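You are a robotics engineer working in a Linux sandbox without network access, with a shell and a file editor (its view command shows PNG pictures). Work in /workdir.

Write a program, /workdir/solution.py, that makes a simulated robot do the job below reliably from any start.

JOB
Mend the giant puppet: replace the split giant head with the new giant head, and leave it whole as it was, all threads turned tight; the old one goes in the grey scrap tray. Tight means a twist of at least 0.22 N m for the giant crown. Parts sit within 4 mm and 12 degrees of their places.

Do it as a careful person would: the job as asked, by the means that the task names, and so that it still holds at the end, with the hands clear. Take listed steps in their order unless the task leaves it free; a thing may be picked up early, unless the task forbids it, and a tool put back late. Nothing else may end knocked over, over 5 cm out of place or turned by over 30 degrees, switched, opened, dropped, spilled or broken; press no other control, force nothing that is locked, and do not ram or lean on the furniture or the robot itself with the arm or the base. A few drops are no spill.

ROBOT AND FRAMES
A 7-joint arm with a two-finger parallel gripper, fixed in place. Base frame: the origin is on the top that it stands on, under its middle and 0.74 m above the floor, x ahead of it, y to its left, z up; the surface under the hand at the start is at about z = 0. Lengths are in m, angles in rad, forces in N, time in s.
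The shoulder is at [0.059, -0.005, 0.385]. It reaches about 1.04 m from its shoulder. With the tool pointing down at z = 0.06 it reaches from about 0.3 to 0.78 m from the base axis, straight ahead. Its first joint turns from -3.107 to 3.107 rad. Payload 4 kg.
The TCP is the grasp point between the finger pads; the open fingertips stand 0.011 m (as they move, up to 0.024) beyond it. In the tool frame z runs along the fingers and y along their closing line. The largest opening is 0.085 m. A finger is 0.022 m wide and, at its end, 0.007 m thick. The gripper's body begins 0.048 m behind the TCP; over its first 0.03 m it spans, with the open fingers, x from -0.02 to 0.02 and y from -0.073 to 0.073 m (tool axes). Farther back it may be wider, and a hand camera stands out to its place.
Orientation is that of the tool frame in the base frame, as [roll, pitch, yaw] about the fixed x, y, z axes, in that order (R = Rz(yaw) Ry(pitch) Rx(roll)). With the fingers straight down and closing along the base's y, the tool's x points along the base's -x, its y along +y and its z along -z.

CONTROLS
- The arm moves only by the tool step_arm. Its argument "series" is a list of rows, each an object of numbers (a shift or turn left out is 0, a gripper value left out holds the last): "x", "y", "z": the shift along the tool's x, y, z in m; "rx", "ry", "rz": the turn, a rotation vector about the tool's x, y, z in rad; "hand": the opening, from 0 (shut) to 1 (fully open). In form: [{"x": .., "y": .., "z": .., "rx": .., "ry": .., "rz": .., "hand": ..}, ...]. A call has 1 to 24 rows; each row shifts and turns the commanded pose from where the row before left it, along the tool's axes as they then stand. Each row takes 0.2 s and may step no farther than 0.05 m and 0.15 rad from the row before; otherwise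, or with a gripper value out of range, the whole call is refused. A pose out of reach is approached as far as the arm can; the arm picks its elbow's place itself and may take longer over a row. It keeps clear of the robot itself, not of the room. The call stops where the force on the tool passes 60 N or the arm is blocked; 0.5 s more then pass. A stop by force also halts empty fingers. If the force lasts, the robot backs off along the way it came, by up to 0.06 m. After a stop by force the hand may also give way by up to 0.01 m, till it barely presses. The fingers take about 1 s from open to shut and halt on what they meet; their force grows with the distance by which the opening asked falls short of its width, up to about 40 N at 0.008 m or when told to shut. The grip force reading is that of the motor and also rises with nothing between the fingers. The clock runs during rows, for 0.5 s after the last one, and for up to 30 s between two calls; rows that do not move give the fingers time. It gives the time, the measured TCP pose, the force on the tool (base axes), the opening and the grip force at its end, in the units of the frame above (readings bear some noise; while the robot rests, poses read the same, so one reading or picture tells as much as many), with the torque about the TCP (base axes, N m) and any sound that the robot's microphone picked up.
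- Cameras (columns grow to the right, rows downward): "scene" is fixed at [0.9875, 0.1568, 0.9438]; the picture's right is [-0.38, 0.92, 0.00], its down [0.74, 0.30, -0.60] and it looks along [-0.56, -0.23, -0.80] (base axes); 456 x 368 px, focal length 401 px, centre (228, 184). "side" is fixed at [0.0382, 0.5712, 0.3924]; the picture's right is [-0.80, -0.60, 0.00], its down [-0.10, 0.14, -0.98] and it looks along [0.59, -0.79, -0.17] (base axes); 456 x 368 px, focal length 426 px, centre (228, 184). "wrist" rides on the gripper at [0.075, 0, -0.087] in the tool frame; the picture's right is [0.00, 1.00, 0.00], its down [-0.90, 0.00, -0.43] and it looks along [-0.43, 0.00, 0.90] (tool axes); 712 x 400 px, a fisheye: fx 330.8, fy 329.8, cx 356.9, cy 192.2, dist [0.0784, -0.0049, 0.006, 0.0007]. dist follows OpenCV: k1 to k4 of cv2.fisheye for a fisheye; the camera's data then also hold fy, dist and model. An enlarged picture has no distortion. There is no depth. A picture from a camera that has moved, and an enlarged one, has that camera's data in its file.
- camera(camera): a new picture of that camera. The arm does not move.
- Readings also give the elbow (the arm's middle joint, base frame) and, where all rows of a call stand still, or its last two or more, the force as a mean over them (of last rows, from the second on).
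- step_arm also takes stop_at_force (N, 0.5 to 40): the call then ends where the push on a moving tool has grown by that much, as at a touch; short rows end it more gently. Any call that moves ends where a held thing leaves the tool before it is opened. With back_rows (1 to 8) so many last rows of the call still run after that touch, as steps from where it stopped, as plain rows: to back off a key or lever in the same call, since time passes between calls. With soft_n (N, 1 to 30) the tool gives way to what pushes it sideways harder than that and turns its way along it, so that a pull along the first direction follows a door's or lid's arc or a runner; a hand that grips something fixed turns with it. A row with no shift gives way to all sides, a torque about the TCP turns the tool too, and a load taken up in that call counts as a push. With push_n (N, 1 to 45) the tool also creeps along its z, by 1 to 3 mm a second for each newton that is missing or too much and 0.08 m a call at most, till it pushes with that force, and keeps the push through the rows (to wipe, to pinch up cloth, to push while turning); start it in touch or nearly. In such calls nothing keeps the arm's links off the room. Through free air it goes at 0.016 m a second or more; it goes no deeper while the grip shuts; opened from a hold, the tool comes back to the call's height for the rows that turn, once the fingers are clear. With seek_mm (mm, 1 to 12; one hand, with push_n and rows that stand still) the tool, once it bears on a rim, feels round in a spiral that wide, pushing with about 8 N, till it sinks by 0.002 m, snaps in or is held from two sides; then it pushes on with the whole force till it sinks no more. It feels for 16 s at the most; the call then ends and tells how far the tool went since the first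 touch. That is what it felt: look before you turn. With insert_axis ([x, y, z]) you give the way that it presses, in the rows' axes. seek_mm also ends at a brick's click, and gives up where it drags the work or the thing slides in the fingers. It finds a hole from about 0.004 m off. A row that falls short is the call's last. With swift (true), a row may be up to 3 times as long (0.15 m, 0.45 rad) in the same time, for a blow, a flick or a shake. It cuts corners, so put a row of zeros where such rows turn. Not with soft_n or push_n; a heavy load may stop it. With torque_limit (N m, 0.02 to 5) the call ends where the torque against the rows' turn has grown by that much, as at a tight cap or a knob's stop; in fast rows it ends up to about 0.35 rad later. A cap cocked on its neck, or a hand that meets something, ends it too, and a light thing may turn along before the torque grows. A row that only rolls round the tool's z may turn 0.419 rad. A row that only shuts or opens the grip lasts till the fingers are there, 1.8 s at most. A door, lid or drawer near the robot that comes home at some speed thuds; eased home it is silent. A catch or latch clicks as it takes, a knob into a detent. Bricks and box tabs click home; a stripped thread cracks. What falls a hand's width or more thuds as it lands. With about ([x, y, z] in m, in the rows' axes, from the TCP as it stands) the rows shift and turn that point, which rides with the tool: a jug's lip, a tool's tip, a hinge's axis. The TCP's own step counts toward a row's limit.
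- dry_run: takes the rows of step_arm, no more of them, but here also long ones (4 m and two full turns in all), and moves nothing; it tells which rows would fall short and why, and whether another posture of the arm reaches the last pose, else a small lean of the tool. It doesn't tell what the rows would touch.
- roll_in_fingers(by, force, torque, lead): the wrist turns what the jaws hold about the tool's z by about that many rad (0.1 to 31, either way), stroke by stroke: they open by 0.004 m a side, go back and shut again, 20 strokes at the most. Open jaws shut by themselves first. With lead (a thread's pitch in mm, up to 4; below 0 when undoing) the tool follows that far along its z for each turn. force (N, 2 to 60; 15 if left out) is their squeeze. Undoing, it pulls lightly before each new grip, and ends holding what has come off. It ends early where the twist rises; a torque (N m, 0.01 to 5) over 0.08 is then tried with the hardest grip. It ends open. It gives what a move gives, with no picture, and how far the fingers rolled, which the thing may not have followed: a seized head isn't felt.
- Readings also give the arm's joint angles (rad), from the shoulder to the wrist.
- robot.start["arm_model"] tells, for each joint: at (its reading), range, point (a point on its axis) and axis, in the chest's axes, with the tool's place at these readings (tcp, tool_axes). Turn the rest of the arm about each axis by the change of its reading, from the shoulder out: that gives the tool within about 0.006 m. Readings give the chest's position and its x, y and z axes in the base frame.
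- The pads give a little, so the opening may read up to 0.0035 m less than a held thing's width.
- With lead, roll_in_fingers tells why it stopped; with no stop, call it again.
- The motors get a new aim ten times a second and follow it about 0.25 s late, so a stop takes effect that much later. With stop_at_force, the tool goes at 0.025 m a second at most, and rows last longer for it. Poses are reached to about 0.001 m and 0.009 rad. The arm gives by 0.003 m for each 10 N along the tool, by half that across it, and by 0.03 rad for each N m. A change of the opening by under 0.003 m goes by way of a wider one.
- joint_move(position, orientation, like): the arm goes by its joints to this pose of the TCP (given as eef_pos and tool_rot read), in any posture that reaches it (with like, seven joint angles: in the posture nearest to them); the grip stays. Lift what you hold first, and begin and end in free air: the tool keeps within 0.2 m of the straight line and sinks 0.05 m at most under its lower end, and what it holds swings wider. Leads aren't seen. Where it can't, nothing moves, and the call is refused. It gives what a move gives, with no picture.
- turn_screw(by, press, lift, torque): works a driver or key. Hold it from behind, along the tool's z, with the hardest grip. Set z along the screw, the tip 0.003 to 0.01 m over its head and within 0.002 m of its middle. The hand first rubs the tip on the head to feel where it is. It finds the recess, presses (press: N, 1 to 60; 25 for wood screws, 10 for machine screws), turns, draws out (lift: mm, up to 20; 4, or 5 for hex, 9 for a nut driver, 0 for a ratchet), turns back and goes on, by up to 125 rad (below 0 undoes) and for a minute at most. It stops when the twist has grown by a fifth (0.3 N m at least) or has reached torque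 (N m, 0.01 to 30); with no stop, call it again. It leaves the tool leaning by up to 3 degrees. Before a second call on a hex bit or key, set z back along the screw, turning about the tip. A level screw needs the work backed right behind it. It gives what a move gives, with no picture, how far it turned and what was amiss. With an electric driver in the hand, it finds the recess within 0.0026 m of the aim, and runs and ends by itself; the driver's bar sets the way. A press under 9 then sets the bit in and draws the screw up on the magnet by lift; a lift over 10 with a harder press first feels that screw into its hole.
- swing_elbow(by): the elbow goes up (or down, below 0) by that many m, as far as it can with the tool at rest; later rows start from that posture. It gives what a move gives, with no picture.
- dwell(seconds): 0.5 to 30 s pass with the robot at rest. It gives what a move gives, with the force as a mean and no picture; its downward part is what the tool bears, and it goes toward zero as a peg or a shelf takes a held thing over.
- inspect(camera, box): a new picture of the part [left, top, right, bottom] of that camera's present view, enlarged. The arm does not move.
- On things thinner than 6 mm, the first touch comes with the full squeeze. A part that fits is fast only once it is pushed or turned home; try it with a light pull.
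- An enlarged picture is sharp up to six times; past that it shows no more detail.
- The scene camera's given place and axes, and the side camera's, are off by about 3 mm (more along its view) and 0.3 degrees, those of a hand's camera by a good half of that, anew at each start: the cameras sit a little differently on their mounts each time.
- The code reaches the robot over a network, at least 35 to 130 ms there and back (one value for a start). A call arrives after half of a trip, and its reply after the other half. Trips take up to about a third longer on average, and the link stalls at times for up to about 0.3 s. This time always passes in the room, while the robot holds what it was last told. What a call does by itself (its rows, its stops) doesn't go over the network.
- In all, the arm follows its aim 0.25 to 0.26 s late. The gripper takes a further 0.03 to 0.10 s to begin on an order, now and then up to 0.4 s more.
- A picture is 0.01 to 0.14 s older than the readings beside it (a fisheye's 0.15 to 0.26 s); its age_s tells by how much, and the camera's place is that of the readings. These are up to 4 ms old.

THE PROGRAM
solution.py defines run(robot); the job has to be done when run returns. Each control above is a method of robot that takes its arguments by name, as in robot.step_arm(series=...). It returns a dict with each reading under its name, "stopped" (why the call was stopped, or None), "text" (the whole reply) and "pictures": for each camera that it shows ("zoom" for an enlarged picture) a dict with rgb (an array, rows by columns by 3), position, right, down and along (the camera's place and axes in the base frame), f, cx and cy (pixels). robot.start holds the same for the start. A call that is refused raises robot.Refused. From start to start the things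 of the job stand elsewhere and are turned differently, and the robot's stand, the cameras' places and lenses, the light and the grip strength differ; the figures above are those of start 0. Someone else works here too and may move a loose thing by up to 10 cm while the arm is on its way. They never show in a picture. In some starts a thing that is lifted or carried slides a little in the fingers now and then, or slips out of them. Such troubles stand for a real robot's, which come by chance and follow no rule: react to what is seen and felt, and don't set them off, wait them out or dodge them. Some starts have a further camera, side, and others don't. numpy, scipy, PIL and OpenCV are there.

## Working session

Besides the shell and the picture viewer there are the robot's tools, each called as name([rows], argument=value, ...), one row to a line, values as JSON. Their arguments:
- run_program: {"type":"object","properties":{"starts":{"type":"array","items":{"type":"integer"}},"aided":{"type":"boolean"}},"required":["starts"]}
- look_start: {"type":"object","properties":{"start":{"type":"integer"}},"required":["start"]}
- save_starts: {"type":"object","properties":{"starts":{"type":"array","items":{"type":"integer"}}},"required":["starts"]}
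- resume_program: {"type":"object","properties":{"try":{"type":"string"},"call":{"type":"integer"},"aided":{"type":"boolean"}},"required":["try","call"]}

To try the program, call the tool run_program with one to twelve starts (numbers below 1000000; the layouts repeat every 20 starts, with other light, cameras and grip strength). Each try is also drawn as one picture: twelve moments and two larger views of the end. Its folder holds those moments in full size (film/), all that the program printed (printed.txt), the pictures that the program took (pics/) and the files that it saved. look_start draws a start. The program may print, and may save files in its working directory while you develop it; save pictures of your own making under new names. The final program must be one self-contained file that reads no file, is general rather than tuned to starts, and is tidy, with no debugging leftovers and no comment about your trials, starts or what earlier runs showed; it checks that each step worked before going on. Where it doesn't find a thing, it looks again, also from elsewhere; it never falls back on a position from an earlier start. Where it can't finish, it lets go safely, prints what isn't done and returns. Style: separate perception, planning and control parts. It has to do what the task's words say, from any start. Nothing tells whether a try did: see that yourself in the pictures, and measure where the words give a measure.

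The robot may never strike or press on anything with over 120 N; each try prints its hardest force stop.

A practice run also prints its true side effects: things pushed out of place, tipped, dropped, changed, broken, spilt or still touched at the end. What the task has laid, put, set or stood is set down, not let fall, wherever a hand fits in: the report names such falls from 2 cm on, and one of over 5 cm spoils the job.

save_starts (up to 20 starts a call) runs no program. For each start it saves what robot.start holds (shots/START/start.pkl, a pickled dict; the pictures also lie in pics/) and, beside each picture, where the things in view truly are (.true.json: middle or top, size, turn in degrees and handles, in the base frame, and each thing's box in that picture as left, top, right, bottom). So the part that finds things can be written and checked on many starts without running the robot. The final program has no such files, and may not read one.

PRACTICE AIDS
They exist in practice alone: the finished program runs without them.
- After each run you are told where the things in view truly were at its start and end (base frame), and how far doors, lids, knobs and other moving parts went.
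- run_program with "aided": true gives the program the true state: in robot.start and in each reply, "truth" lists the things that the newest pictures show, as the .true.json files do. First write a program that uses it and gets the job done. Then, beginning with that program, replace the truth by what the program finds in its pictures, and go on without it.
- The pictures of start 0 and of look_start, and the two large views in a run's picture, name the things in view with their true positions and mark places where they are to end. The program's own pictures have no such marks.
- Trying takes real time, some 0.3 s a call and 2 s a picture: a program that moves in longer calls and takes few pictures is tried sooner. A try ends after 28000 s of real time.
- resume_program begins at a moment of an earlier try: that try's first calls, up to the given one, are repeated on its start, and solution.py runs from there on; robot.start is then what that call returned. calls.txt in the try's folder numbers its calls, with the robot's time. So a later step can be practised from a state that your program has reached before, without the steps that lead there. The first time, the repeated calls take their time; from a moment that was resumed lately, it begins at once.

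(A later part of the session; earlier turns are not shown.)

```bash
cd /workdir; sed -n 830,1200p dev/main.py
```

```text
        R, stances = thing.pose.R, []
        if upside_down(thing.pose):         # it is laid down first, toward any side
            stances = [(0, tipped(turn(level(self.heading(thing.centre) + angle)) @ R, 1.5)) for angle in TWELVE]
        else:
            stances = [(0, tipped(R, 0))]
            if not standing(thing.pose):    # a crown rights itself from a slant
                stances += [(12, R)] + [(5 * tilt, tipped(R, tilt)) for tilt in (0.2, 0.4) if thing.shape is CROWN]
        places = []
        for extra, R in stances:
            for k in chosen[:20]:
                for yaw in TWELVE:
                    pose = thing.shape.resting(turn(yaw * UP) @ R, spots[k], 0)
                    awry = abs(np.cos(bearing(pose.R[:, 2]) - self.heading(spots[k]))) + 20 * max(0.1 - room[k], 0)
                    places.append((costs[k] + extra + (3 * awry if pose.tilt > 1 else 0), pose))
        return places

    def tray_places(self, thing, tray):
        """Poses in the tray as (cost, pose), the way up that the thing is now."""
        relief = self.ground.relief(self.others(thing), 0.005)
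        R, places = tipped(thing.pose.R, 0) if standing(thing.pose) else thing.pose.R, []
        for x in (0, -0.025, 0.025):
            for y in (0, -0.018, 0.018):
                for yaw in np.arange(24) * np.pi / 12:
                    pose = thing.shape.resting(turn(yaw * UP) @ R, tray.pose([x, y, 0]), TRAY_FLOOR)
                    if self.ground.clearance(relief, pose(thing.shape.points)) > -0.002:
                        places.append((30 * np.hypot(x, y), pose))
        return places

    def sweep(self, start, goal, count):
        """Poses from start to goal on a curve about the base that never winds the wrist up."""
        ends, shoulder = (start, goal), self.arm.shoulder
        heading, twist = self.heading(start.p), [self.twist(end) for end in ends]
        swing = wrap(self.heading(goal.p) - heading)
        polar = np.array([np.r_[norm((end.p - shoulder)[:2]), end.p[2], angle, rotvec(hand_pose(end.p, hand_yaw(end)).R.T @ end.R)]
                          for end, angle in zip(ends, twist)])
        poses = []
        for t in np.linspace(0, 1, count):
            radius, z, angle, *lean = polar[0] + t * (polar[1] - polar[0])
            p = np.r_[(shoulder + radius * level(heading + t * swing))[:2], z]
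            poses.append(hand_pose(p, heading + t * swing + angle) * Pose(np.zeros(3), turn(lean)))
        return poses

    def path(self, goal, load=None, hold=None):
        """A way to the goal over everything on the table. A load is kept low, lest it fall far."""
        start = self.arm.aim
        points = hand_points(round(self.arm.width / MM))
        if load:
            points = np.vstack([points, hold(load.shape.points[::3])])
        relief = self.ground.relief(self.others(load), 0.03)
        length = norm((goal.p - start.p)[:2]) + 0.15 * abs(self.twist(goal) - self.twist(start)) + 0.15 * abs(goal.tilt - start.tilt)
        poses = self.sweep(start, goal, int(length / 0.017) + 2)
        z = np.array([pose.p[2] for pose in poses])
        least = z + 0.018 - [self.ground.clearance(relief, pose(points)) for pose in poses]
        wanted = np.maximum(least, z.min() if load else np.maximum(z, 0.14))
        wanted[[0, -1]] = np.maximum(least, z)[[0, -1]]
        along = np.linspace(0, length, len(poses))
        wanted = (wanted - 2 * abs(along[:, None] - along)).max(1)
        return [pose.raised(rise) for pose, rise in zip(poses, wanted - z)] + [goal]


# ======================================================================================
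# Control
# ======================================================================================

class Arm:
    """Moves in base-frame poses. The arm's rows add up from its last order, so that aim is kept track of."""

    FULL = 0.085

    def __init__(self, robot):
        self.robot, self.reading = robot, robot.start
        self.shoulder = np.add(robot.start['chest position'], robot.start['arm_model']['point'][1])
        self.aim, self.loaded = self.pose, False

    @property
    def pose(self):
        return Pose(self.reading['eef_pos'], Rotation.from_euler('xyz', self.reading['tool_rot']).as_matrix())

    @property
    def width(self):
        return self.reading['width']

    @property
    def twist(self):
        """The torque about the vertical, positive against a clockwise turn."""
        return self.reading['ft_torque'][2]

    @staticmethod
    def row(step):
        return dict(zip(('x', 'y', 'z', 'rx', 'ry', 'rz'), map(float, np.r_[step.p, rotvec(step.R)])))

    def send(self, rows, **options):
        self.reading = self.robot.step_arm(series=rows, **options)
        if self.loaded and self.width < 0.012:
            self.aim, self.loaded = self.pose, False
            raise Mishap('it slipped out of the fingers')

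    def follow(self, poses, step=0.03, roll=0.13, **options):
        """Goes through poses in rows of at most step (m) and roll (rad). False if a stop that was asked for came."""
        poses = list(poses)
        for _ in range(20):
            rows = []
            while poses and len(rows) < 24:
                whole = self.aim.inverse() * poses[0]
                spin = rotvec(whole.R)
                limit = roll if norm(spin[:2]) < 1e-6 else min(roll, 0.13)
                count = max(1, np.ceil(max(norm(whole.p) / step, norm(spin) / limit) - 1e-6))
                part = Pose(whole.p / count, turn(spin / count))
                rows.append(self.row(part))
                self.aim = self.aim * part
                if count == 1:
                    poses.pop(0)
            self.send(rows, **options)
            stopped = self.reading['stopped']
            if stopped or 'out of reach' in self.reading['text'] or options.keys() & {'soft_n', 'push_n'}:
                self.aim = self.pose
            elif not poses:
                error = self.aim.inverse() * self.pose
                self.aim = self.aim * Pose(0.3 * error.p, turn(0.3 * rotvec(error.R)))
            if stopped and not options:
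                raise Mishap(f'the arm was stopped: {stopped}')
            if stopped or not poses:
                return not stopped
        raise Mishap('the arm makes no headway')

    def move(self, goal, step=0.02, **options):
        return self.follow([goal], step, **options)

    def settle(self, goal, **options):
        """Brings the hand as exactly as it goes to a goal close by."""
        for _ in range(4):
            error = goal.inverse() * self.pose
            if norm(error.p) < 0.0005 and norm(rotvec(error.R)) < 0.012:
                break
            if not self.move(goal, 0.004, **options):
                return False
        return True

    def screw(self, angle, axis, roll, **options):
        """Turns about the upright line through axis (counterclockwise above 0), rising as the thread does."""
        start, count = self.aim, int(np.ceil(abs(angle) / roll - 1e-6))
        return self.follow([start.turned(a * UP, axis).raised(PITCH * a / (2 * np.pi))
                            for a in np.linspace(0, angle, count + 1)[1:]], roll=roll * 1.01, **options)

    def spin(self, angle):
        """Rolls quickly about the tool's own axis."""
        self.follow([self.aim * Pose(np.zeros(3), turn(angle * UP))], roll=0.4)

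    def jump(self, goal):
        """Goes to a goal high up by the joints, into the posture with the elbow up and the wrist unwound."""
        self.reading = self.robot.joint_move(position=goal.p.tolist(), like=[float(hand_yaw(goal)), 0.1, 0, 1.5, 0, 1.1, 0],
                                             orientation=Rotation.from_matrix(goal.R).as_euler('xyz').tolist())
        self.aim = self.pose

    def unwind(self):
        """Undoes what the joints have drifted by; the hand must be high up."""
        joints = self.reading['joint angles']
        if abs(joints[2]) > 0.4 or abs(joints[4]) > 0.7:
            with suppress(self.robot.Refused):
                self.jump(self.pose)

    def mind_elbow(self):
        """Lifts a sagging elbow. With the wrist straight that would wind it up, so then only if it must be."""
        height, straight = self.reading['elbow'][2], abs(self.reading['joint angles'][5]) < 0.4
        if height < posture(self.pose, self.shoulder).elbow - 0.07 and (height < 0.48 or not straight):
            with suppress(self.robot.Refused):
                self.reading = self.robot.swing_elbow(by=0.3)
                self.aim = self.pose

    def can_follow(self, poses):
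        rows = [self.row(a.inverse() * b) for a, b in zip([self.aim] + poses, poses)]
        try:
            return 'fall short' not in self.robot.dry_run(series=rows)['text']
        except self.robot.Refused:
            return False

    def rest(self, rows=1, **options):
        self.send([{}] * rows, **options)
        if options:
            self.aim = self.pose

    def open(self, width=FULL):
        self.loaded = False
        self.send([{'hand': width / self.FULL}])

    def shut(self):
        self.send([{'hand': 0}])
        self.loaded = self.width > 0.02
        if not self.loaded:
            raise Mishap('the fingers shut on nothing')


# ======================================================================================
# The job
# ======================================================================================

GOOD, SURE = 0.55, 0.75     # the quality of a match that is believed, and of one among lookalikes
STROKE = 2.4                # rad that the wrist turns the crown in one grip
TIGHT, ENOUGH = 0.36, 0.27  # N m: the twist aimed for, and the least that is accepted

# Where to look over the table from: heading off the puppet's, radius of the TCP, lean.
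VANTAGES = [(0, 0.50, 0.42), (0.15, 0.36, 0.15), (0.6, 0.42, 0.42), (-0.4, 0.40, 0.42), (0.1, 0.62, 0.65), (1.1, 0.38, 0.3)]


class Mender:
    def __init__(self, robot):
        self.robot, self.arm, self.ground = robot, Arm(robot), Ground()
        self.camera = Camera(robot, self.arm)
        self.things = [Thing('puppet', BODY), Thing('tray', TRAY), Thing('split head', HEAD),
                       Thing('new head', HEAD), Thing('crown', CROWN)]
        self.body, self.tray, self.old, self.new, self.crown = self.things
        self.planner = Planner(self.arm, self.ground, self.things)
        self.held = self.hold = None    # the thing in the fingers and its pose in the tool frame
        self.facing = np.eye(3)         # the way the head faces, in the axes of the puppet's plate

    # ---- knowing where things are ----

    def seat(self, height):
        return self.body.pose.raised(height)

    def on_post(self, thing):
        return bool(thing.pose) and norm((thing.pose.p - self.body.pose.p)[:2]) < 0.012 and thing.pose.p[2] > 0.09

    def in_tray(self, place):
        return bool(self.tray.pose) and (abs(self.tray.pose.inverse()(place)[:2]) < (0.072, 0.057)).all()

    def floor(self, place):
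        """The height of what a part at this place would rest on."""
        if self.body.pose and (abs(self.body.pose.inverse()(place)[:2]) < (0.052, 0.062)).all():
            return PLATE_TOP
        return TRAY_FLOOR if self.in_tray(place) else 0.0

    def figure(self):
        """The points of the puppet above its plate, with whatever sits on its post."""
        points = np.vstack([thing.points for thing in self.things if thing is self.body or self.on_post(thing)])
        return points[points[:, 2] > PLATE_TOP + 0.001]

    def look(self, thing=None):
        """A shot, enlarged on a thing if one is given."""
        covers = []
        if self.held and thing is not self.held:
            covers.append((self.arm.pose * self.hold)(self.held.shape.points))
        if self.body.pose and not (thing and (thing in (self.body, self.held) or self.on_post(thing))):
            covers.append(self.figure())
        if thing is None:
            return self.camera.shoot(covers)
        return self.camera.shoot(covers, thing.centre, thing.shape.radius + 0.012)

    def note_ground(self, shot):
        known = [thing.points for thing in self.things if thing.pose and thing is not self.body and not self.on_post(thing)]
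        self.ground.update(shot, known + [self.body.points[self.body.points[:, 2] < PLATE_TOP + 0.001]])

    def sightings(self, shot, thing):
        """Yields the poses in which a shot seems to show a loose thing, the nearest to where it was first."""
        is_part = thing is not self.tray
        rivals = [other.centre for other in self.planner.others(thing) if is_part and other.shape in (HEAD, CROWN)]
        last, places = thing.pose, patches(shot, thing.shape)
        if last:
            centre = thing.centre
            places = [centre] + sorted((p for p in places if 0.01 < norm((p - centre)[:2]) < 0.16), key=lambda p: norm(p - centre))
        for place in places:
            built_up = is_part and self.ground.height[self.ground.cells(place)] > 0.2 and not self.in_tray(place)
            if not built_up and all(norm(place - rival) > 0.025 for rival in rivals):
                match = search(shot, thing.shape, place, self.floor(place) if is_part else 0.0, last=last)
                if match.quality > GOOD and match.alone > 0.6 and all(
                        norm(match.pose(thing.shape.centre) - rival) > 0.03 for rival in rivals):
                    yield match.pose
            last = None

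    def observe(self, thing):
        """Looks closely at a thing from where the hand is. True if it is seen. A fallen head is told by its paint."""
        shot, mounted = self.look(thing), self.on_post(thing)
        for guess in [thing.pose] if mounted else self.sightings(shot, thing):
            match = track(shot, thing.shape, guess, FREE if mounted else slack_at_rest(guess))
            fallen_head = thing.shape is HEAD and 1.0 < match.pose.tilt < 2.0
            if match.quality > GOOD and not (fallen_head and is_chipped(shot, match.pose) != (thing is self.old)):
                thing.pose = match.pose
                if not mounted:
                    self.note_ground(shot)
                return True
        return False

    def spot(self, shot, thing):
        """Finds a thing in a wide shot and makes sure of it in an enlarged one."""
        last = thing.pose
        for pose in self.sightings(shot, thing):
            thing.pose = pose
            if self.observe(thing):
                return True
        thing.pose = last
        return False

    def vantage(self, heading, offset, radius, lean):
        p = self.arm.shoulder + radius * level(heading + offset)
        return hand_pose(np.r_[p[:2], 0.48], heading + offset, lean)

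    def overview(self, *wanted):
        """Looks over the table, from as many sides as it takes to see the wanted things."""
        missing = list(wanted)
        for sweep in range(2):
            for vantage in VANTAGES:
                self.travel(self.vantage(self.planner.heading(self.body.pose.p), *vantage))
                self.arm.unwind()
                shot = self.look()
                for thing in self.things[1:]:
                    if thing.pose and thing not in wanted and not self.on_post(thing):
                        thing.pose = next(self.sightings(shot, thing), thing.pose)
                missing = [thing for thing in missing if not self.spot(shot, thing)]
                self.note_ground(shot)
                if not missing:
                    return
            for thing in missing:
                thing.pose = None
        raise Impossible(f'the {missing[0].name} is nowhere to be seen')

    def look_on_post(self, thing):
        """Looks whether a part sits or hangs on the post, and notes its pose if it does."""
        self.travel(hand_pose(self.body.pose.p + (0.32 if thing.shape is HEAD else 0.29) * UP, self.planner.heading(self.body.pose.p)))
        heights = (HEAD_SEAT, POST_TOP - 0.003) if thing.shape is HEAD else (THREAD_START,)
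        thing.pose = self.seat(heights[0])
        shot, rests = self.look(thing), [R for R in thing.shape.rests if R[2, 2] > 0.99]
        guesses = [search(shot, thing.shape, self.body.pose.p, height, rests).pose for height in heights]
        best = best_of(track(shot, thing.shape, guess, FREE) for guess in guesses if guess)
        thing.pose = best.pose if best.quality > (SURE if thing.shape is CROWN else GOOD) else None
        if not self.on_post(thing):
            thing.pose = None
        return bool(thing.pose)

    def check_hold(self):
        """Sees how the held part sits in the fingers now."""
        thing = self.held
        thing.pose = self.arm.pose * self.hold
        shot = self.look(thing)
        guess = self.arm.pose * self.hold
        best = track_held(shot, thing.shape, guess, self.arm.pose)
        if best.quality < GOOD:
            raise Mishap(f'the {thing.name} is not to be made out in the fingers')
        if thing.shape is CROWN:    # it is round, so its turn about its own axis is left as it was
            axes = guess.R[:, 2], best.pose.R[:, 2]
            best.pose.R = turn(np.cross(*axes) / np.sinc(np.arccos(min(np.dot(*axes), 1)) / np.pi)) @ guess.R
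        thing.pose, self.hold = best.pose, self.arm.pose.inverse() * best.pose

    # ---- handling things ----

    def travel(self, goal):
        path = self.planner.path(goal, self.held, self.hold)
        leg = 8 if max(np.pi - pose.tilt for pose in path) > 0.5 else len(path)
        for k in range(0, len(path), leg):
            self.arm.mind_elbow()
            self.arm.follow(path[k:k + leg], 0.02 if self.held else 0.03)
        if norm(self.arm.pose.p - goal.p) > 0.015:
            raise Mishap('the arm did not get there')

    def carry(self, target):
        self.travel(target * self.hold.inverse())

    def align(self, target):
        """Brings the held part exactly to a pose close by. False if it touches something on the way."""
        for _ in range(3):
            self.check_hold()
            error = target.inverse() * self.held.pose
            if norm(error.p) < 0.0007 and norm(rotvec(error.R)) < 0.02:
                break
            if not self.arm.settle(target * self.hold.inverse(), stop_at_force=5):
                return False
        return True

    def take(self, thing):
        self.arm.shut()
        self.held, self.hold = thing, self.arm.pose.inverse() * thing.pose
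```

```bash
cd /workdir; sed -n 1200,1560p dev/main.py
```

```text
    def let_go(self):
        thing, self.held = self.held, None
        thing.pose = self.arm.pose * self.hold
        self.arm.open(OPENING[thing.shape])
        self.arm.move(self.arm.aim.backed(HOVER), 0.01)

    def plan_grip(self, thing, targets, max_lean, keep):
        """(hand, target, True) for one of targets, else (hand, a better place on the table, False)."""
        hands = [(cost + keep * norm(rotvec(hand.R.T @ self.arm.aim.R)), hand)
                 for cost, hand in grips(thing, self.planner.heading(thing.centre))]
        hand, target = self.planner.choose(thing, targets, hands, max_lean)
        if hand:
            return hand, target, True
        hand, target = self.planner.choose(thing, self.planner.table_places(thing, thing.centre), hands)
        if not hand:
            raise Impossible(f'the {thing.name} lies where the hand cannot get at it')
        return hand, target, False

    def grasp(self, thing, targets, max_lean):
        """Takes a part; returns where it can go with that grip, and whether that is one of targets()."""
        self.arm.open(OPENING[thing.shape])
        still = False
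        for _ in range(8):
            hand, target, final = self.plan_grip(thing, targets(), max_lean, 0.3 * still)
            hover, before = hand.backed(HOVER), thing.centre
            if still and norm(hover.p - self.arm.aim.p) < 0.008 and norm(rotvec(hover.R.T @ self.arm.aim.R)) < 0.15:
                self.arm.move(hover)
                self.arm.move(hand.backed(0.045), 0.01)
                if self.arm.move(hand, 0.005, stop_at_force=6) and self.arm.settle(hand, stop_at_force=6):
                    match = track(self.look(thing), thing.shape, thing.pose, FREE)
                    if match.quality > GOOD and norm(match.pose(thing.shape.centre) - before) < 0.004:
                        self.take(thing)
                        return target, final
                self.arm.move(hover, 0.01)
            else:
                self.travel(hover)
            seen = self.observe(thing)
            still = seen and norm(thing.centre - before) < 0.003
            if not seen and not (self.on_post(thing) and self.look_on_post(thing)):
                self.overview(thing)
        raise Mishap(f'the {thing.name} could not be gripped')

    def lift(self):
        """Takes the held part straight up, off the post if it is on it."""
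        self.held.pose = self.arm.pose * self.hold
        if self.on_post(self.held):
            for _ in range(4):
                rise = STUD_TOP + 0.006 - (self.arm.pose * self.hold).p[2]
                if rise < 0.002 or self.arm.move(self.arm.aim.raised(rise), 0.005, stop_at_force=15, soft_n=3):
                    break
            else:
                raise Mishap(f'the {self.held.name} sticks on the post')
        else:
            self.arm.move(self.arm.aim.raised(0.012), 0.004)
        self.check_hold()

    def lower(self, target):
        """Sets the held part down from just above its place and lets go."""
        self.check_hold()
        for _ in range(4):
            hand = target * self.hold.inverse()
            free = self.arm.move(hand.raised(0.016), 0.004, stop_at_force=5) and self.arm.move(hand.raised(-0.005), 0.002, stop_at_force=4)
            self.check_hold()
            gap = self.held.points[:, 2].min() - self.floor(target.p)
            if gap < (0.003 if free else 0.017) and norm(rotvec(target.R.T @ self.held.pose.R)) < 0.1:
                return self.let_go()
            self.arm.move(self.arm.aim.raised(0.01), 0.005)
        raise Mishap(f'something is under the {self.held.name}')

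    def set_aside(self):
        """Puts the held part on a free part of the table."""
        thing = self.held
        thing.pose = self.arm.pose * self.hold
        near = self.body.pose.p if thing.pose.p[2] > 0.1 else thing.centre
        target = self.planner.place(thing, self.hold, self.planner.table_places(thing, near))
        if not target:
            raise Impossible(f'there is no room for the {thing.name}')
        self.carry(target.raised(0.02))
        self.lower(target)

    def fetch(self, thing, targets, max_lean=MAX_LEAN):
        """Lifts a part, ready for one of targets(). One that has fallen or is hemmed in is first put right."""
        for _ in range(5):
            target, final = self.grasp(thing, targets, max_lean)
            self.lift()
            if final:
                return target
            self.carry(target.raised(0.02))
            self.lower(target)
            if not self.observe(thing):
                self.overview(thing)
        raise Impossible(f'the {thing.name} could not be put right')

    def grip_crown(self, foot, twist):
        """Grips the crown on its stud afresh, with the wrist turned by twist."""
        axis = self.body.pose.p
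        hand = hand_pose(axis + (foot + CROWN_GRIP) * UP, self.planner.heading(axis) + twist)
        self.arm.loaded, self.held = False, None
        self.arm.open(0.062)
        self.arm.spin(self.planner.twist(self.arm.aim) - twist)
        if not (self.arm.move(hand, 0.005, stop_at_force=8) and self.arm.settle(hand)):
            raise Mishap('the fingers met something beside the crown')
        self.crown.pose = self.seat(foot)
        self.take(self.crown)

    def unscrew(self):
        """Turns the crown back stroke by stroke till it follows a light pull."""
        foot = np.clip(self.crown.pose.p[2], CROWN_SEAT, THREAD_START)
        for _ in range(24):
            self.grip_crown(foot, -STROKE / 2)
            self.arm.follow([self.arm.aim.raised(PITCH * STROKE / (2 * np.pi)) * Pose(np.zeros(3), turn(-STROKE * UP))], roll=0.35)
            foot = min(foot + PITCH * STROKE / (2 * np.pi), THREAD_START)
            start = self.arm.aim
            if self.arm.move(start.raised(0.006), 0.001, stop_at_force=4):
                self.check_hold()
                if self.crown.pose.p[2] > THREAD_START + 0.003:
                    return
            self.arm.move(start, 0.002)
        self.let_go()
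        raise Impossible('the crown does not come loose')

    def slide_down_post(self):
        """Threads the held head over the stud and slides it down the square post."""
        self.carry(self.seat(STUD_TOP + 0.012))
        for twist in (0, 0, 0.05, -0.05, 0.1, -0.1):
            def at(height):
                return self.seat(height).turned(twist * UP, self.body.pose.p)
            if (self.arm.pose * self.hold).p[2] > POST_TOP + 0.008:
                self.align(at(STUD_TOP + 0.004))
                self.arm.move(at(POST_TOP + 0.003) * self.hold.inverse(), 0.003, stop_at_force=5)
            if POST_TOP - 0.008 < (self.arm.pose * self.hold).p[2] <= POST_TOP + 0.008:
                self.align(at(POST_TOP + 0.003))
            for _ in range(2):
                drop = (self.arm.pose * self.hold).p[2] - HEAD_SEAT
                if drop > 0.0015:
                    self.arm.move(self.arm.aim.raised(-drop - 0.004), 0.003, stop_at_force=8, soft_n=2)
            self.check_hold()
            if self.held.pose.p[2] < HEAD_SEAT + 0.002:
                return
            self.arm.move(self.arm.aim.raised(0.005), 0.002, stop_at_force=15, soft_n=3)
        raise Mishap('the new head does not go down the post')

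    def set_on_stud(self):
        """Lowers the held crown over the stud, as far as it goes."""
        axis = self.body.pose.p
        upright = Pose(axis, tipped((self.arm.pose * self.hold).R, 0))
        spin = self.planner.heading(axis) + STROKE / 2 - hand_yaw(upright * self.hold.inverse())
        upright = upright.turned(spin * UP, axis)
        self.carry(upright.raised(STUD_TOP + 0.015))
        for attempt in range(4):
            self.align(upright.raised(STUD_TOP + 0.003))
            self.arm.move(upright.raised(CROWN_SEAT) * self.hold.inverse(), 0.002, stop_at_force=3)
            if attempt and (self.arm.pose * self.hold).p[2] > STUD_TOP - 0.004:
                self.arm.rest(4, push_n=6, seek_mm=3)
            self.check_hold()
            if self.crown.pose.p[2] < STUD_TOP - 0.004:
                return
            self.arm.move(self.arm.aim.raised(0.006), 0.002)
        raise Mishap('the crown does not go onto the stud')

    def screw_down(self):
        """Turns the crown on stroke by stroke till the twist rises."""
        foot = THREAD_START
        for stroke in range(20):
            self.grip_crown(foot, STROKE / 2)
            push = {'push_n': 4} if stroke < 3 or foot <= CROWN_SEAT else {}
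            if not self.arm.screw(-STROKE, self.body.pose.p, 0.1, torque_limit=0.15, **push):
                return
            foot = max(foot - PITCH * STROKE / (2 * np.pi), CROWN_SEAT)
        raise Mishap('the thread of the crown does not take')

    def tighten(self):
        """Turns on in small steps till the twist is there; returns the most that was felt."""
        most = 0.0
        for twist in (0.9, 0.7, 1.1):
            self.grip_crown(CROWN_SEAT, twist)
            rest, felt = self.arm.twist, [0.0]
            while len(felt) < 40 and sorted(felt)[-2:][0] < TIGHT:
                self.arm.screw(-0.02, self.body.pose.p, 0.1)
                felt.append(self.arm.twist - rest)
            most = max(most, sorted(felt)[-2])
            if most > ENOUGH:
                break
        return most

    # ---- the steps ----

    def find_puppet(self):
        """Finds the puppet, measures its axis and the camera's offset on the crown, and finds the rest."""
        scene = self.robot.start['pictures']['scene']
        ahead = self.planner.heading(scene['position'] - scene['along'] * scene['position'][2] / scene['along'][2])
        for vantage in VANTAGES + [(-0.9, 0.36, 0.42), (1.7, 0.36, 0.42)]:
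            self.arm.jump(self.vantage(ahead, *vantage))
            shot = self.camera.shoot()
            best = best_of(search(shot, PUPPET, place, 0.0) for place in patches(shot, PUPPET))
            if best.quality > 0.4 and best.alone > 0.7:
                break
        else:
            raise Impossible('the puppet is nowhere to be seen')
        self.body.pose = best.pose
        self.old.pose, self.crown.pose = self.seat(HEAD_SEAT), self.seat(CROWN_SEAT)
        self.overview(self.tray, self.new)
        axis, sightings = self.body.pose.p, []
        for twist in (1.2, 0, -1.2):
            self.travel(hand_pose(axis + 0.275 * UP, self.planner.heading(axis) + twist))
            shot = self.look(self.crown)
            match = track(shot, CROWN, self.crown.pose, SHIFTED)
            if match.quality < GOOD:
                raise Mishap('the crown is not to be made out on the puppet')
            sightings.append((self.arm.pose, match.pose.p))
            shot.hidden |= shot.wide.silhouette(self.figure(), 0.01)
            self.note_ground(shot)
        axis = self.camera.calibrate(sightings, CROWN_SEAT) * (1, 1, 0)
        self.travel(hand_pose(axis + 0.33 * UP, self.planner.heading(axis) - STROKE / 2))
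        plate = track(self.look(self.body), PUPPET, Pose(axis, self.body.pose.R), STANDING).pose
        self.body.pose = Pose(axis, turn(bearing(plate.R[:, 0]) * UP))
        self.old.pose, self.crown.pose = self.seat(HEAD_SEAT), self.seat(CROWN_SEAT)

    def take_off_crown(self):
        if self.on_post(self.crown):
            self.travel(hand_pose(self.body.pose.p + 0.27 * UP, self.planner.heading(self.body.pose.p) - STROKE / 2))
            self.unscrew()
            self.lift()
            self.set_aside()
        if not self.look_on_post(self.old):
            raise Mishap('the top of the split head is not in view')
        quarters = round(wrap(bearing(self.old.pose.R[:, 0]) - bearing(self.body.pose.R[:, 0])) / (np.pi / 2))
        self.facing = turn(quarters * np.pi / 2 * UP)

    def scrap_old_head(self):
        if self.on_post(self.crown):
            raise Impossible('the crown is in the way')
        self.overview(self.tray, *([] if self.on_post(self.old) else [self.old]))
        target = self.fetch(self.old, lambda: self.planner.tray_places(self.old, self.tray))
        for _ in range(4):
            self.carry(target.raised(0.05))
            before = self.tray.pose
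            if not self.observe(self.tray):
                raise Mishap('the tray is not where it was')
            if norm(self.tray.pose.p - before.p) < 0.006:
                break
            self.old.pose = self.arm.pose * self.hold
            target = self.planner.place(self.old, self.hold, self.planner.tray_places(self.old, self.tray))
            if not target:
                raise Mishap('the tray is out of reach with this grip')
        self.lower(target)
        if not (self.observe(self.old) and self.in_tray(self.old.centre)):
            raise Mishap('the split head is not to be seen in the tray')

    def is_seated(self, head):
        error = (self.seat(HEAD_SEAT) * Pose(np.zeros(3), self.facing)).inverse() * head.pose
        return self.on_post(head) and abs(error.p[2]) < 0.003 and norm(rotvec(error.R)) < 0.14

    def mount_new_head(self):
        if self.on_post(self.old):
            raise Impossible('the split head is in the way')
        self.body.pose, self.facing = self.body.pose * Pose(np.zeros(3), self.facing), np.eye(3)
        if not (self.new.pose and self.is_seated(self.new)):
            if not self.on_post(self.new):
                self.overview(self.new)
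            self.fetch(self.new, lambda: [(0, self.seat(HEAD_SEAT))], max_lean=0.5)
            self.slide_down_post()
            self.let_go()
            if not (self.observe(self.new) and self.is_seated(self.new)):
                raise Mishap('the new head is not down on its seat')

    def screw_on_crown(self):
        if not (self.new.pose and self.is_seated(self.new)):
            raise Impossible('the new head is not on')
        axis = self.body.pose.p
        if self.on_post(self.crown):
            self.travel(hand_pose(axis + 0.27 * UP, self.planner.heading(axis) - STROKE / 2))
            self.unscrew()
            self.arm.move(self.arm.aim.raised(-0.008), 0.002, stop_at_force=3)
        else:
            self.overview(self.crown)
            self.fetch(self.crown, lambda: [(0, self.seat(THREAD_START).turned(a * UP, axis)) for a in range(6)], max_lean=0.1)
            self.set_on_stud()
        self.screw_down()
        twist = self.tighten()
        self.let_go()
        if not (self.observe(self.crown) and self.crown.pose.p[2] < CROWN_SEAT + 0.002):
            raise Mishap('the crown went tight before it was down')
        if twist < ENOUGH:
            raise Impossible(f'the fingers got only {twist:.2f} N m onto the crown')
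        print(f'The crown is tight at {twist:.2f} N m.')

    # ---- running them ----

    def recover(self):
        """Gets the hand empty and clear, and finds the part that it had."""
        thing = self.held
        if thing and self.arm.loaded:
            thing.pose = self.arm.pose * self.hold
            if self.on_post(thing) and thing.pose.p[2] < STUD_TOP - 0.008:
                self.let_go()
            else:
                self.arm.move(self.arm.aim.raised(0.02), 0.005, stop_at_force=15)
                self.set_aside()
                return
        else:
            self.held = None
            self.arm.rest(12)
            self.arm.open(OPENING[HEAD])
            self.arm.move(self.arm.aim.backed(0.04).raised(0.02), 0.01, stop_at_force=15)
        if thing:
            near_post = norm((self.arm.pose.p - self.body.pose.p)[:2]) < 0.2
            thing.pose = None
            if not (near_post and self.look_on_post(thing)):
                twins = [other for other in self.planner.others(thing) if other.shape is thing.shape and not self.on_post(other)]
                self.overview(*twins, thing)

    def attempt(self, step):
        """Runs a step till it has worked; returns why it didn't, or None."""
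        reason, muddled = None, False
        for _ in range(7):
            try:
                if muddled:
                    self.recover()
                step()
                return None
            except (Mishap, self.robot.Refused) as mishap:
                reason, muddled = str(mishap), True
                print(f'Trying again: {reason}.')
            except Impossible as obstacle:
                return str(obstacle)
        return reason

    def withdraw(self):
        """Leaves the hand empty and high."""
        try:
            if self.held:
                self.recover()
            if self.body.pose:
                self.travel(self.vantage(self.planner.heading(self.body.pose.p), *VANTAGES[0]))
        except (Mishap, Impossible, self.robot.Refused) as trouble:
            print(f'While withdrawing: {trouble}.')
            if self.arm.loaded:
                self.arm.move(self.arm.aim.raised(-0.3), 0.005, stop_at_force=5)
                self.let_go()

    def mend(self):
        steps = [('finding the puppet', self.find_puppet, True), ('taking the crown off', self.take_off_crown, True),
                 ('putting the split head in the tray', self.scrap_old_head, False),
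                 ('mounting the new head', self.mount_new_head, False), ('screwing the crown on', self.screw_on_crown, False)]
        undone = []
        for name, step, needed in steps:
            reason = 'an earlier step failed' if any(blocking for _, blocking in undone) else self.attempt(step)
            if reason:
                undone.append((f'{name} ({reason})', needed))
                self.withdraw()
        self.withdraw()
        print('Not done: ' + '; '.join(text for text, _ in undone) + '.' if undone else 'The puppet is mended.')


def run(robot):
    Mender(robot).mend()
```

```bash
cd /workdir; cat dev/t10.py; echo -----; cat dev/t12.py; echo ----; cat dev/hooks.py; echo ----; cat dev/mk.sh; cat dev/ed.py
```

```text
from t1 import *
import pickle,time
class FakeArm:
    def __init__(s): s.shoulder=np.array([0.0587,-0.0055,0.385]); s.aim=hand_pose([0.5,-0.2,0.48],-0.3); s.width=0.078
    def can_follow(s,p): return True
def world(run,k=-1):
    D=pickle.load(open(f'/workdir/runs/{run}/data.pkl','rb')); m=Mender.__new__(Mender)
    m.arm=FakeArm(); m.ground=Ground(); m.ground.height=np.load(f'/workdir/runs/{run}/ground.npy')
    m.things=[Thing('puppet',BODY),Thing('tray',TRAY),Thing('split head',HEAD),Thing('new head',HEAD),Thing('crown',CROWN)]
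    m.body,m.tray,m.old,m.new,m.crown=m.things; m.planner=Planner(m.arm,m.ground,m.things); m.held=None
    d=[d for d in D if d['tag'].startswith('grasp(new')][0]
    for t in m.things: t.pose=Pose(*d['things'][t.name])
    return m
if __name__=='__main__':
    m=world('016_start5'); m.new.pose=Pose([0.6313,-0.2588,0.0724],turn([np.pi,0,0])@turn([0,0,0.3]))
    P=m.planner; th=m.new
    hands=grips(th,P.heading(th.centre)); rel=m.ground.relief(P.others(th),0.005)
    print(len(hands),sum(P.strain(h)<np.inf for _,h in hands),sum(P.strain(h)<np.inf and P.is_clear(h,HEAD,rel) for _,h in hands))
    T=P.table_places(th,th.centre); print(len(T))
    n=0;c=0
    for _,h in hands:
        if P.strain(h)<np.inf and P.is_clear(h,HEAD,rel):
            g=th.pose.inverse()*h
            ends=[t*g for _,t in T if P.strain(t*g)<np.inf]
            print('%.2f %.2f'%(P.twist(h),np.pi-h.tilt),len(ends),sum(P.is_clear(e.raised(0.002),HEAD,rel) for e in ends[:30]))
-----
from t10 import *
import sys
np.set_printoptions(precision=3,suppress=True)
rng=np.random.default_rng(int(sys.argv[1])); runs=['016_start%d'%k for k in (0,1,4,5,6,8,9,10,11,12,13)]
W={r:world(r) for r in runs}; ims=[]; res=[]
for it in range(int(sys.argv[2])):
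    r=runs[rng.integers(len(runs))]; m=W[r]; P=m.planner
    kind=rng.choice(['head','head','head','crown','crown','updown']); th=m.crown if kind=='crown' else m.new; keep=th.pose
    th.pose=None; room=m.ground.room(P.others(th))
    while 1:
        p=m.body.pose.p+rng.normal(0,0.13,3)*[1,1,0]
        if room[m.ground.cells(p)]>0.03: break
    tilt={'head':85,'crown':rng.choice([104,123]),'updown':180}[kind]
    R=Rotation.from_euler('ZYZ',[rng.uniform(0,360),tilt,rng.choice([60,-60,90,-90,180,130,-130])],degrees=True).as_matrix()
    th.pose=th.shape.resting(R,p,0); first=th.pose; t0=time.process_time(); seq=[]
    T=[(0,m.seat(HEAD_SEAT))] if th is m.new else [(0,m.seat(THREAD_START).turned(a*UP,m.body.pose.p)) for a in range(6)]
    for k in range(5):
        try: h,t,final=m.plan_grip(th,T,0.5 if th is m.new else 0.1,0)
        except Impossible: seq.append('IMPOSSIBLE'); break
        e=t*(th.pose.inverse()*h); sl=lambda h:(np.pi-h.tilt)*np.sign(h.R[:,2]@level(hand_yaw(h))+1e-9)
        seq.append('(%.1f %.2f>%.1f %.2f t%.1f)'%(P.twist(h),sl(h),P.twist(e),sl(e),t.tilt))
        if final: break
        th.pose=t if t.tilt>0.5 else th.shape.resting(tipped(t.R,0),t.p,0)
    else: seq.append('LOOP')
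    rel=m.body.pose.inverse()
    print(r[4:],kind,tilt,'rho %.2f room %.2f'%(norm((p-m.arm.shoulder)[:2]),room[m.ground.cells(p)]),rel(p)[:2].round(2),'ax %.1f'%wrap(bearing(first.R[:,2])-P.heading(p)),*seq,'%.0fs'%(time.process_time()-t0),flush=True)
    th.pose=keep
----


# ---------------- dev hooks ----------------
import time as _t, pickle as _pk, traceback as _tb, builtins as _b, random as _rnd
_LOG = open('log.txt', 'w')
def log(*a): _b.print(*a, file=_LOG, flush=True)
def print(*a): _b.print(*a); log('PRINT', *a)
_T, _DATA, _S = {}, [], dict(n=0, depth=0, clock=0)
np.set_printoptions(precision=1, suppress=True, linewidth=200)
_NAMES = {'split head': 'split giant head', 'new head': 'new giant head', 'crown': 'giant crown', 'tray': 'grey scrap tray top'}
class _Spy:
    def __init__(s, r): s.r = r; s.start = r.start; s.Refused = r.Refused; s.note(r.start)
    def note(s, o):
        for t in o.get('truth', []): _T[t['name'] + (' top' if 'top' in t else '')] = t
        _S['clock'] = o.get('clock', _S['clock'])
    def __getattr__(s, name):
        def f(**kw):
            o = getattr(s.r, name)(**kw); _S['n'] += 1; s.note(o)
            if name in ('camera', 'inspect'):
                m = _S['m']; pic = list(o['pictures'].values())[0]
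                if name == 'camera': _DATA.append(dict(n=_S['n'], pic=pic, zoom=None, p=m.arm.pose.p, R=m.arm.pose.R, width=m.arm.width, truth=dict(_T), offset=m.camera.offset, tag='', things={t.name: (t.pose.p, t.pose.R) for t in m.things if t.pose}))
                else: _DATA[-1]['zoom'] = pic
            elif name == 'dry_run':
                if 'short' in o['text']: log('  ' * _S['depth'], '  dry', o['text'][:110])
            else:
                extra = [l for l in o['text'].split('\n') if not l.startswith(('chest', 'elbow', 'clock', 'eef_pos', 'tool_rot', 'wrist_f', 'ft_t', 'width', 'gripper_f', 'joint', 'mean f', 'truth'))]
                extra = [l for l in extra if not (_S.get('quiet') and 'the force on the tool changed' in l)]
                extra = [l.replace('the force on the tool changed by as much as was asked', 'TOUCH').split('; the commanded')[0] for l in extra]
                if extra: log('  ' * _S['depth'], ' #%d' % _S['n'], o['eef_pos'], 'F', o['wrist_force'], 'T', o['ft_torque'][2], 'w', o['width'], ' | '.join(extra)[:150])
                _S['elbow'] = min(_S.get('elbow', 9), o['elbow'][2])
            return o
        return f
def _err(th):
    t = _T.get(_NAMES.get(th.name))
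    if not th.pose: return 'pose None'
    s = '%s tilt %.0f' % (th.pose.p * 1000, np.degrees(th.pose.tilt))
    if not t: return s
    if th.shape is TRAY: return s + ' err %s' % ((th.pose.p[:2] - t['top'][:2]) * 1000)
    c = th.pose((0.0042, 0, 0.036) if th.shape is HEAD else (0, 0, 0.024))
    return s + ' err %s truetilt %s' % ((c - t['centre']) * 1000, t['tilt']) + (' dyaw %.0f' % np.degrees(wrap(bearing(th.pose.R[:, 0]) - np.radians(t['yaw'] - 90))) if th.shape is HEAD and t['tilt'] < 20 else '')
def _wrap(cls, name, enter=True):
    f = getattr(cls, name)
    def g(self, *a, **k):
        ths = [x for x in a if isinstance(x, Thing)] or ([self.held] if getattr(self, 'held', None) else [])
        lab = name + '(' + ','.join(t.name for t in ths) + ')'; t0 = _t.process_time()
        if enter: log('  ' * _S['depth'], '>', lab, '#%d t=%.0f' % (_S['n'], _S['clock']))
        _S['depth'] += 1; q = _S.get('quiet'); _S['quiet'] = q or name == 'unscrew'
        try: r = f(self, *a, **k)
        finally: _S['depth'] -= 1; _S['quiet'] = q
        if _DATA and not _DATA[-1]['tag']: _DATA[-1]['tag'] = lab
        if name == 'choose': r2 = r[0] and 'twist %.2f lean %.2f -> %s tilt %.2f' % (self.twist(r[0]), np.pi - r[0].tilt, r[1].p * 1000, r[1].tilt)
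        elif name == 'place': r2 = r and '-> %s tilt %.2f' % (r.p * 1000, r.tilt)
        else: r2 = r if isinstance(r, (bool, float, np.bool_)) else ''
        if not enter or ths or r2 != '': log('  ' * _S['depth'], '<' if enter else '-', lab, r2, *[_err(t) for t in ths], 'q %.2f %.2f' % _S.get('q', (0, 0)) if name in ('observe', 'check_hold', 'pick_out', 'look_on_post') else '', 'cpu %.1f' % (_t.process_time() - t0))
        return r
    setattr(cls, name, g)
for _n in 'find_puppet take_off_crown scrap_old_head mount_new_head screw_on_crown recover overview grasp lift lower set_aside unscrew slide_down_post set_on_stud screw_down tighten'.split(): _wrap(Mender, _n)
for _n in 'observe check_hold look_on_post'.split(): _wrap(Mender, _n, False)
_wrap(Planner, 'choose', False); _wrap(Planner, 'place', False)
_judge = judge
def judge(*a):
    m = _judge(*a); _S['q'] = (m.quality, m.alone); return m
#DROPS
def run(robot):
    m = _S['m'] = Mender(_Spy(robot))
    try: m.mend()
    except Exception: log(_tb.format_exc()); raise
    finally:
        log('END clock', _S['clock'], 'calls', _S['n'], 'cpu', _t.process_time(), 'min elbow', _S.get('elbow'), 'offset', m.camera.offset * 1000)
        _pk.dump(_DATA, open('data.pkl', 'wb')); np.save('ground.npy', m.ground.height)
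----
cd /workdir/dev
case "$1" in
 clean) cp main.py ../solution.py;;
 drop) python - <<P
h=open('hooks.py').read().replace('#DROPS',open('drophook.py').read())
open('../solution.py','w').write(open('main.py').read()+h)
P
 ;;
 *) cat main.py hooks.py > ../solution.py;;
esac
python -m py_compile ../solution.py && rm -rf ../__pycache__
s=open('/workdir/dev/main.py').read()
def rep(a,b,n=1):
    global s
    assert s.count(a)==n,(s.count(a),a)
    s=s.replace(a,b)
def between(a,b,new):
    global s
    i=s.index(a); j=s.index(b,i)
    s=s[:i]+new+s[j:]
def save(): open('/workdir/dev/main.py','w').write(s)
```

```bash
cd /workdir/dev; (python t12.py 1 45 > o1.txt 2>&1 &) ; python t12.py 2 45 > o2.txt 2>&1; sleep 20; cat o1.txt o2.txt | grep -E "LOOP|IMPOSS" | cut -c1-220
```

```text
start8 crown 104 rho 0.45 room 0.06 [ 0.11 -0.03] ax -2.5 (0.6 0.00>1.6 0.00 t1.8) (1.6 0.00>1.6 0.00 t1.8) (1.6 0.00>1.6 0.00 t1.8) (1.6 0.00>1.6 0.00 t1.8) (1.6 0.00>1.6 0.00 t1.8) LOOP 12s
start11 head 85 rho 0.33 room 0.04 [-0.03  0.12] ax 1.8 IMPOSSIBLE 0s
start8 crown 123 rho 0.45 room 0.06 [ 0.12 -0.03] ax 2.3 (-0.8 0.00>-1.5 0.00 t2.1) (-1.5 0.00>-1.5 0.00 t2.1) (-1.5 0.00>-1.5 0.00 t2.1) (-1.5 0.00>-1.5 0.00 t2.1) (-1.5 0.00>-1.5 0.00 t2.1) LOOP 9s
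start8 crown 123 rho 0.35 room 0.04 [0.01 0.12] ax 0.4 (0.4 0.00>1.5 0.00 t2.1) (1.5 0.00>1.5 0.00 t2.1) (1.5 0.00>1.5 0.00 t2.1) (1.5 0.00>1.5 0.00 t2.1) (1.5 0.00>1.5 0.00 t2.1) LOOP 7s
start13 crown 123 rho 0.46 room 0.04 [-0.09 -0.  ] ax -1.2 IMPOSSIBLE 0s
start12 crown 123 rho 0.47 room 0.04 [-0.13  0.02] ax -2.4 IMPOSSIBLE 0s
start9 head 85 rho 0.31 room 0.03 [0.2  0.08] ax -0.2 IMPOSSIBLE 0s
start13 head 85 rho 0.55 room 0.06 [-0.06 -0.12] ax 1.9 (1.8 0.30>-1.3 0.30 t1.5) (-1.3 0.30>-1.3 0.30 t1.5) (-1.3 0.30>-1.3 0.30 t1.5) (-1.3 0.30>-1.3 0.30 t1.5) (-1.3 0.30>-1.3 0.30 t1.5) LOOP 7s
start4 crown 123 rho 0.38 room 0.06 [0.15 0.08] ax 0.9 (0.9 0.00>-1.4 0.00 t2.1) (-1.4 0.00>-1.4 0.00 t2.1) (-1.4 0.00>-1.4 0.00 t2.1) (-1.4 0.00>-1.4 0.00 t2.1) (-1.4 0.00>-1.4 0.00 t2.1) LOOP 8s
start6 head 85 rho 0.61 room 0.04 [ 0.05 -0.14] ax -0.3 IMPOSSIBLE 0s
start13 head 85 rho 0.35 room 0.04 [0.09 0.05] ax 0.6 IMPOSSIBLE 0s
start4 crown 104 rho 0.36 room 0.05 [0.07 0.11] ax -0.4 (-0.4 0.00>-1.5 0.00 t1.8) (-1.5 0.00>-1.5 0.00 t1.8) (-1.5 0.00>-1.5 0.00 t1.8) (-1.5 0.00>-1.5 0.00 t1.8) (-1.5 0.00>-1.5 0.00 t1.8) LOOP 8s
start1 head 85 rho 0.52 room 0.06 [-0.12  0.01] ax 0.4 IMPOSSIBLE 0s
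start11 crown 123 rho 0.58 room 0.08 [-0.1  -0.13] ax -1.7 (1.5 0.00>1.5 0.00 t2.1) (1.5 0.00>1.5 0.00 t2.1) (1.5 0.00>1.5 0.00 t2.1) (1.5 0.00>1.5 0.00 t2.1) (1.5 0.00>1.5 0.00 t2.1) LOOP 7s
start13 head 85 rho 0.41 room 0.05 [-0.11  0.07] ax -1.6 IMPOSSIBLE 0s
start10 head 85 rho 0.56 room 0.04 [-0.1  -0.05] ax -3.0 IMPOSSIBLE 0s
start13 updown 180 rho 0.49 room 0.05 [-0.1  -0.03] ax 3.1 (1.0 -0.75>1.7 0.89 t1.5) (-1.6 0.00>-1.6 0.00 t1.5) (-1.6 0.00>-1.6 0.00 t1.5) (-1.6 0.00>-1.6 0.00 t1.5) (-1.6 0.00>-1.6 0.00 t1.5) LOOP 7s
start5 crown 123 rho 0.68 room 0.04 [-0.07 -0.14] ax -1.4 IMPOSSIBLE 0s
start5 crown 104 rho 0.46 room 0.05 [0.13 0.02] ax 2.8 IMPOSSIBLE 0s
start4 crown 123 rho 0.36 room 0.04 [0.04 0.11] ax -1.6 IMPOSSIBLE 1s
start13 head 85 rho 0.47 room 0.13 [ 0.28 -0.06] ax 0.5 (0.5 0.00>1.5 0.00 t1.5) (1.5 0.15>1.5 0.15 t1.5) (1.5 0.15>1.5 0.15 t1.5) (1.5 0.15>1.5 0.15 t1.5) (1.5 0.15>1.5 0.15 t1.5) LOOP 8s
start13 head 85 rho 0.60 room 0.05 [-0.13 -0.14] ax -1.8 IMPOSSIBLE 0s
start13 head 85 rho 0.57 room 0.05 [-0.12 -0.11] ax -1.7 IMPOSSIBLE 0s
start9 crown 104 rho 0.25 room 0.10 [0.21 0.15] ax 1.8 (-1.3 -0.30>-1.5 -0.30 t1.8) (-1.6 0.00>-1.6 0.00 t1.8) (-1.6 0.00>-1.6 0.00 t1.8) (-1.6 0.00>-1.6 0.00 t1.8) (-1.6 0.00>-1.6 0.00 t1.8) LOOP 11s
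start8 updown 180 rho 0.50 room 0.04 [ 0.09 -0.08] ax 0.1 (1.0 -0.75>1.7 0.89 t1.5) (-1.6 0.00>-1.6 0.00 t1.5) (-1.6 0.00>-1.6 0.00 t1.5) (-1.6 0.00>-1.6 0.00 t1.5) (-1.6 0.00>-1.6 0.00 t1.5) LOOP 14s
start8 head 85 rho 0.48 room 0.05 [-0.11  0.04] ax 2.9 IMPOSSIBLE 0s
start9 head 85 rho 0.54 room 0.06 [-0.11 -0.08] ax -2.7 IMPOSSIBLE 0s
start4 head 85 rho 0.65 room 0.05 [-0.12 -0.13] ax -0.7 IMPOSSIBLE 0s
start8 head 85 rho 0.55 room 0.05 [-0.11 -0.05] ax 2.7 IMPOSSIBLE 0s
start4 updown 180 rho 0.84 room 0.11 [-0.17 -0.32] ax -0.4 (-0.5 0.75>-1.6 -0.89 t1.5) (1.4 0.15>1.4 0.15 t1.5) (1.4 0.15>1.4 0.15 t1.5) (1.4 0.15>1.4 0.15 t1.5) (1.4 0.15>1.4 0.15 t1.5) LOOP 11s
start4 head 85 rho 0.35 room 0.07 [-0.11  0.22] ax -0.4 IMPOSSIBLE 0s
start1 head 85 rho 0.47 room 0.04 [ 0.1 -0. ] ax 1.2 IMPOSSIBLE 0s
start11 crown 104 rho 0.20 room 0.04 [0.09 0.19] ax -2.4 IMPOSSIBLE 0s
```

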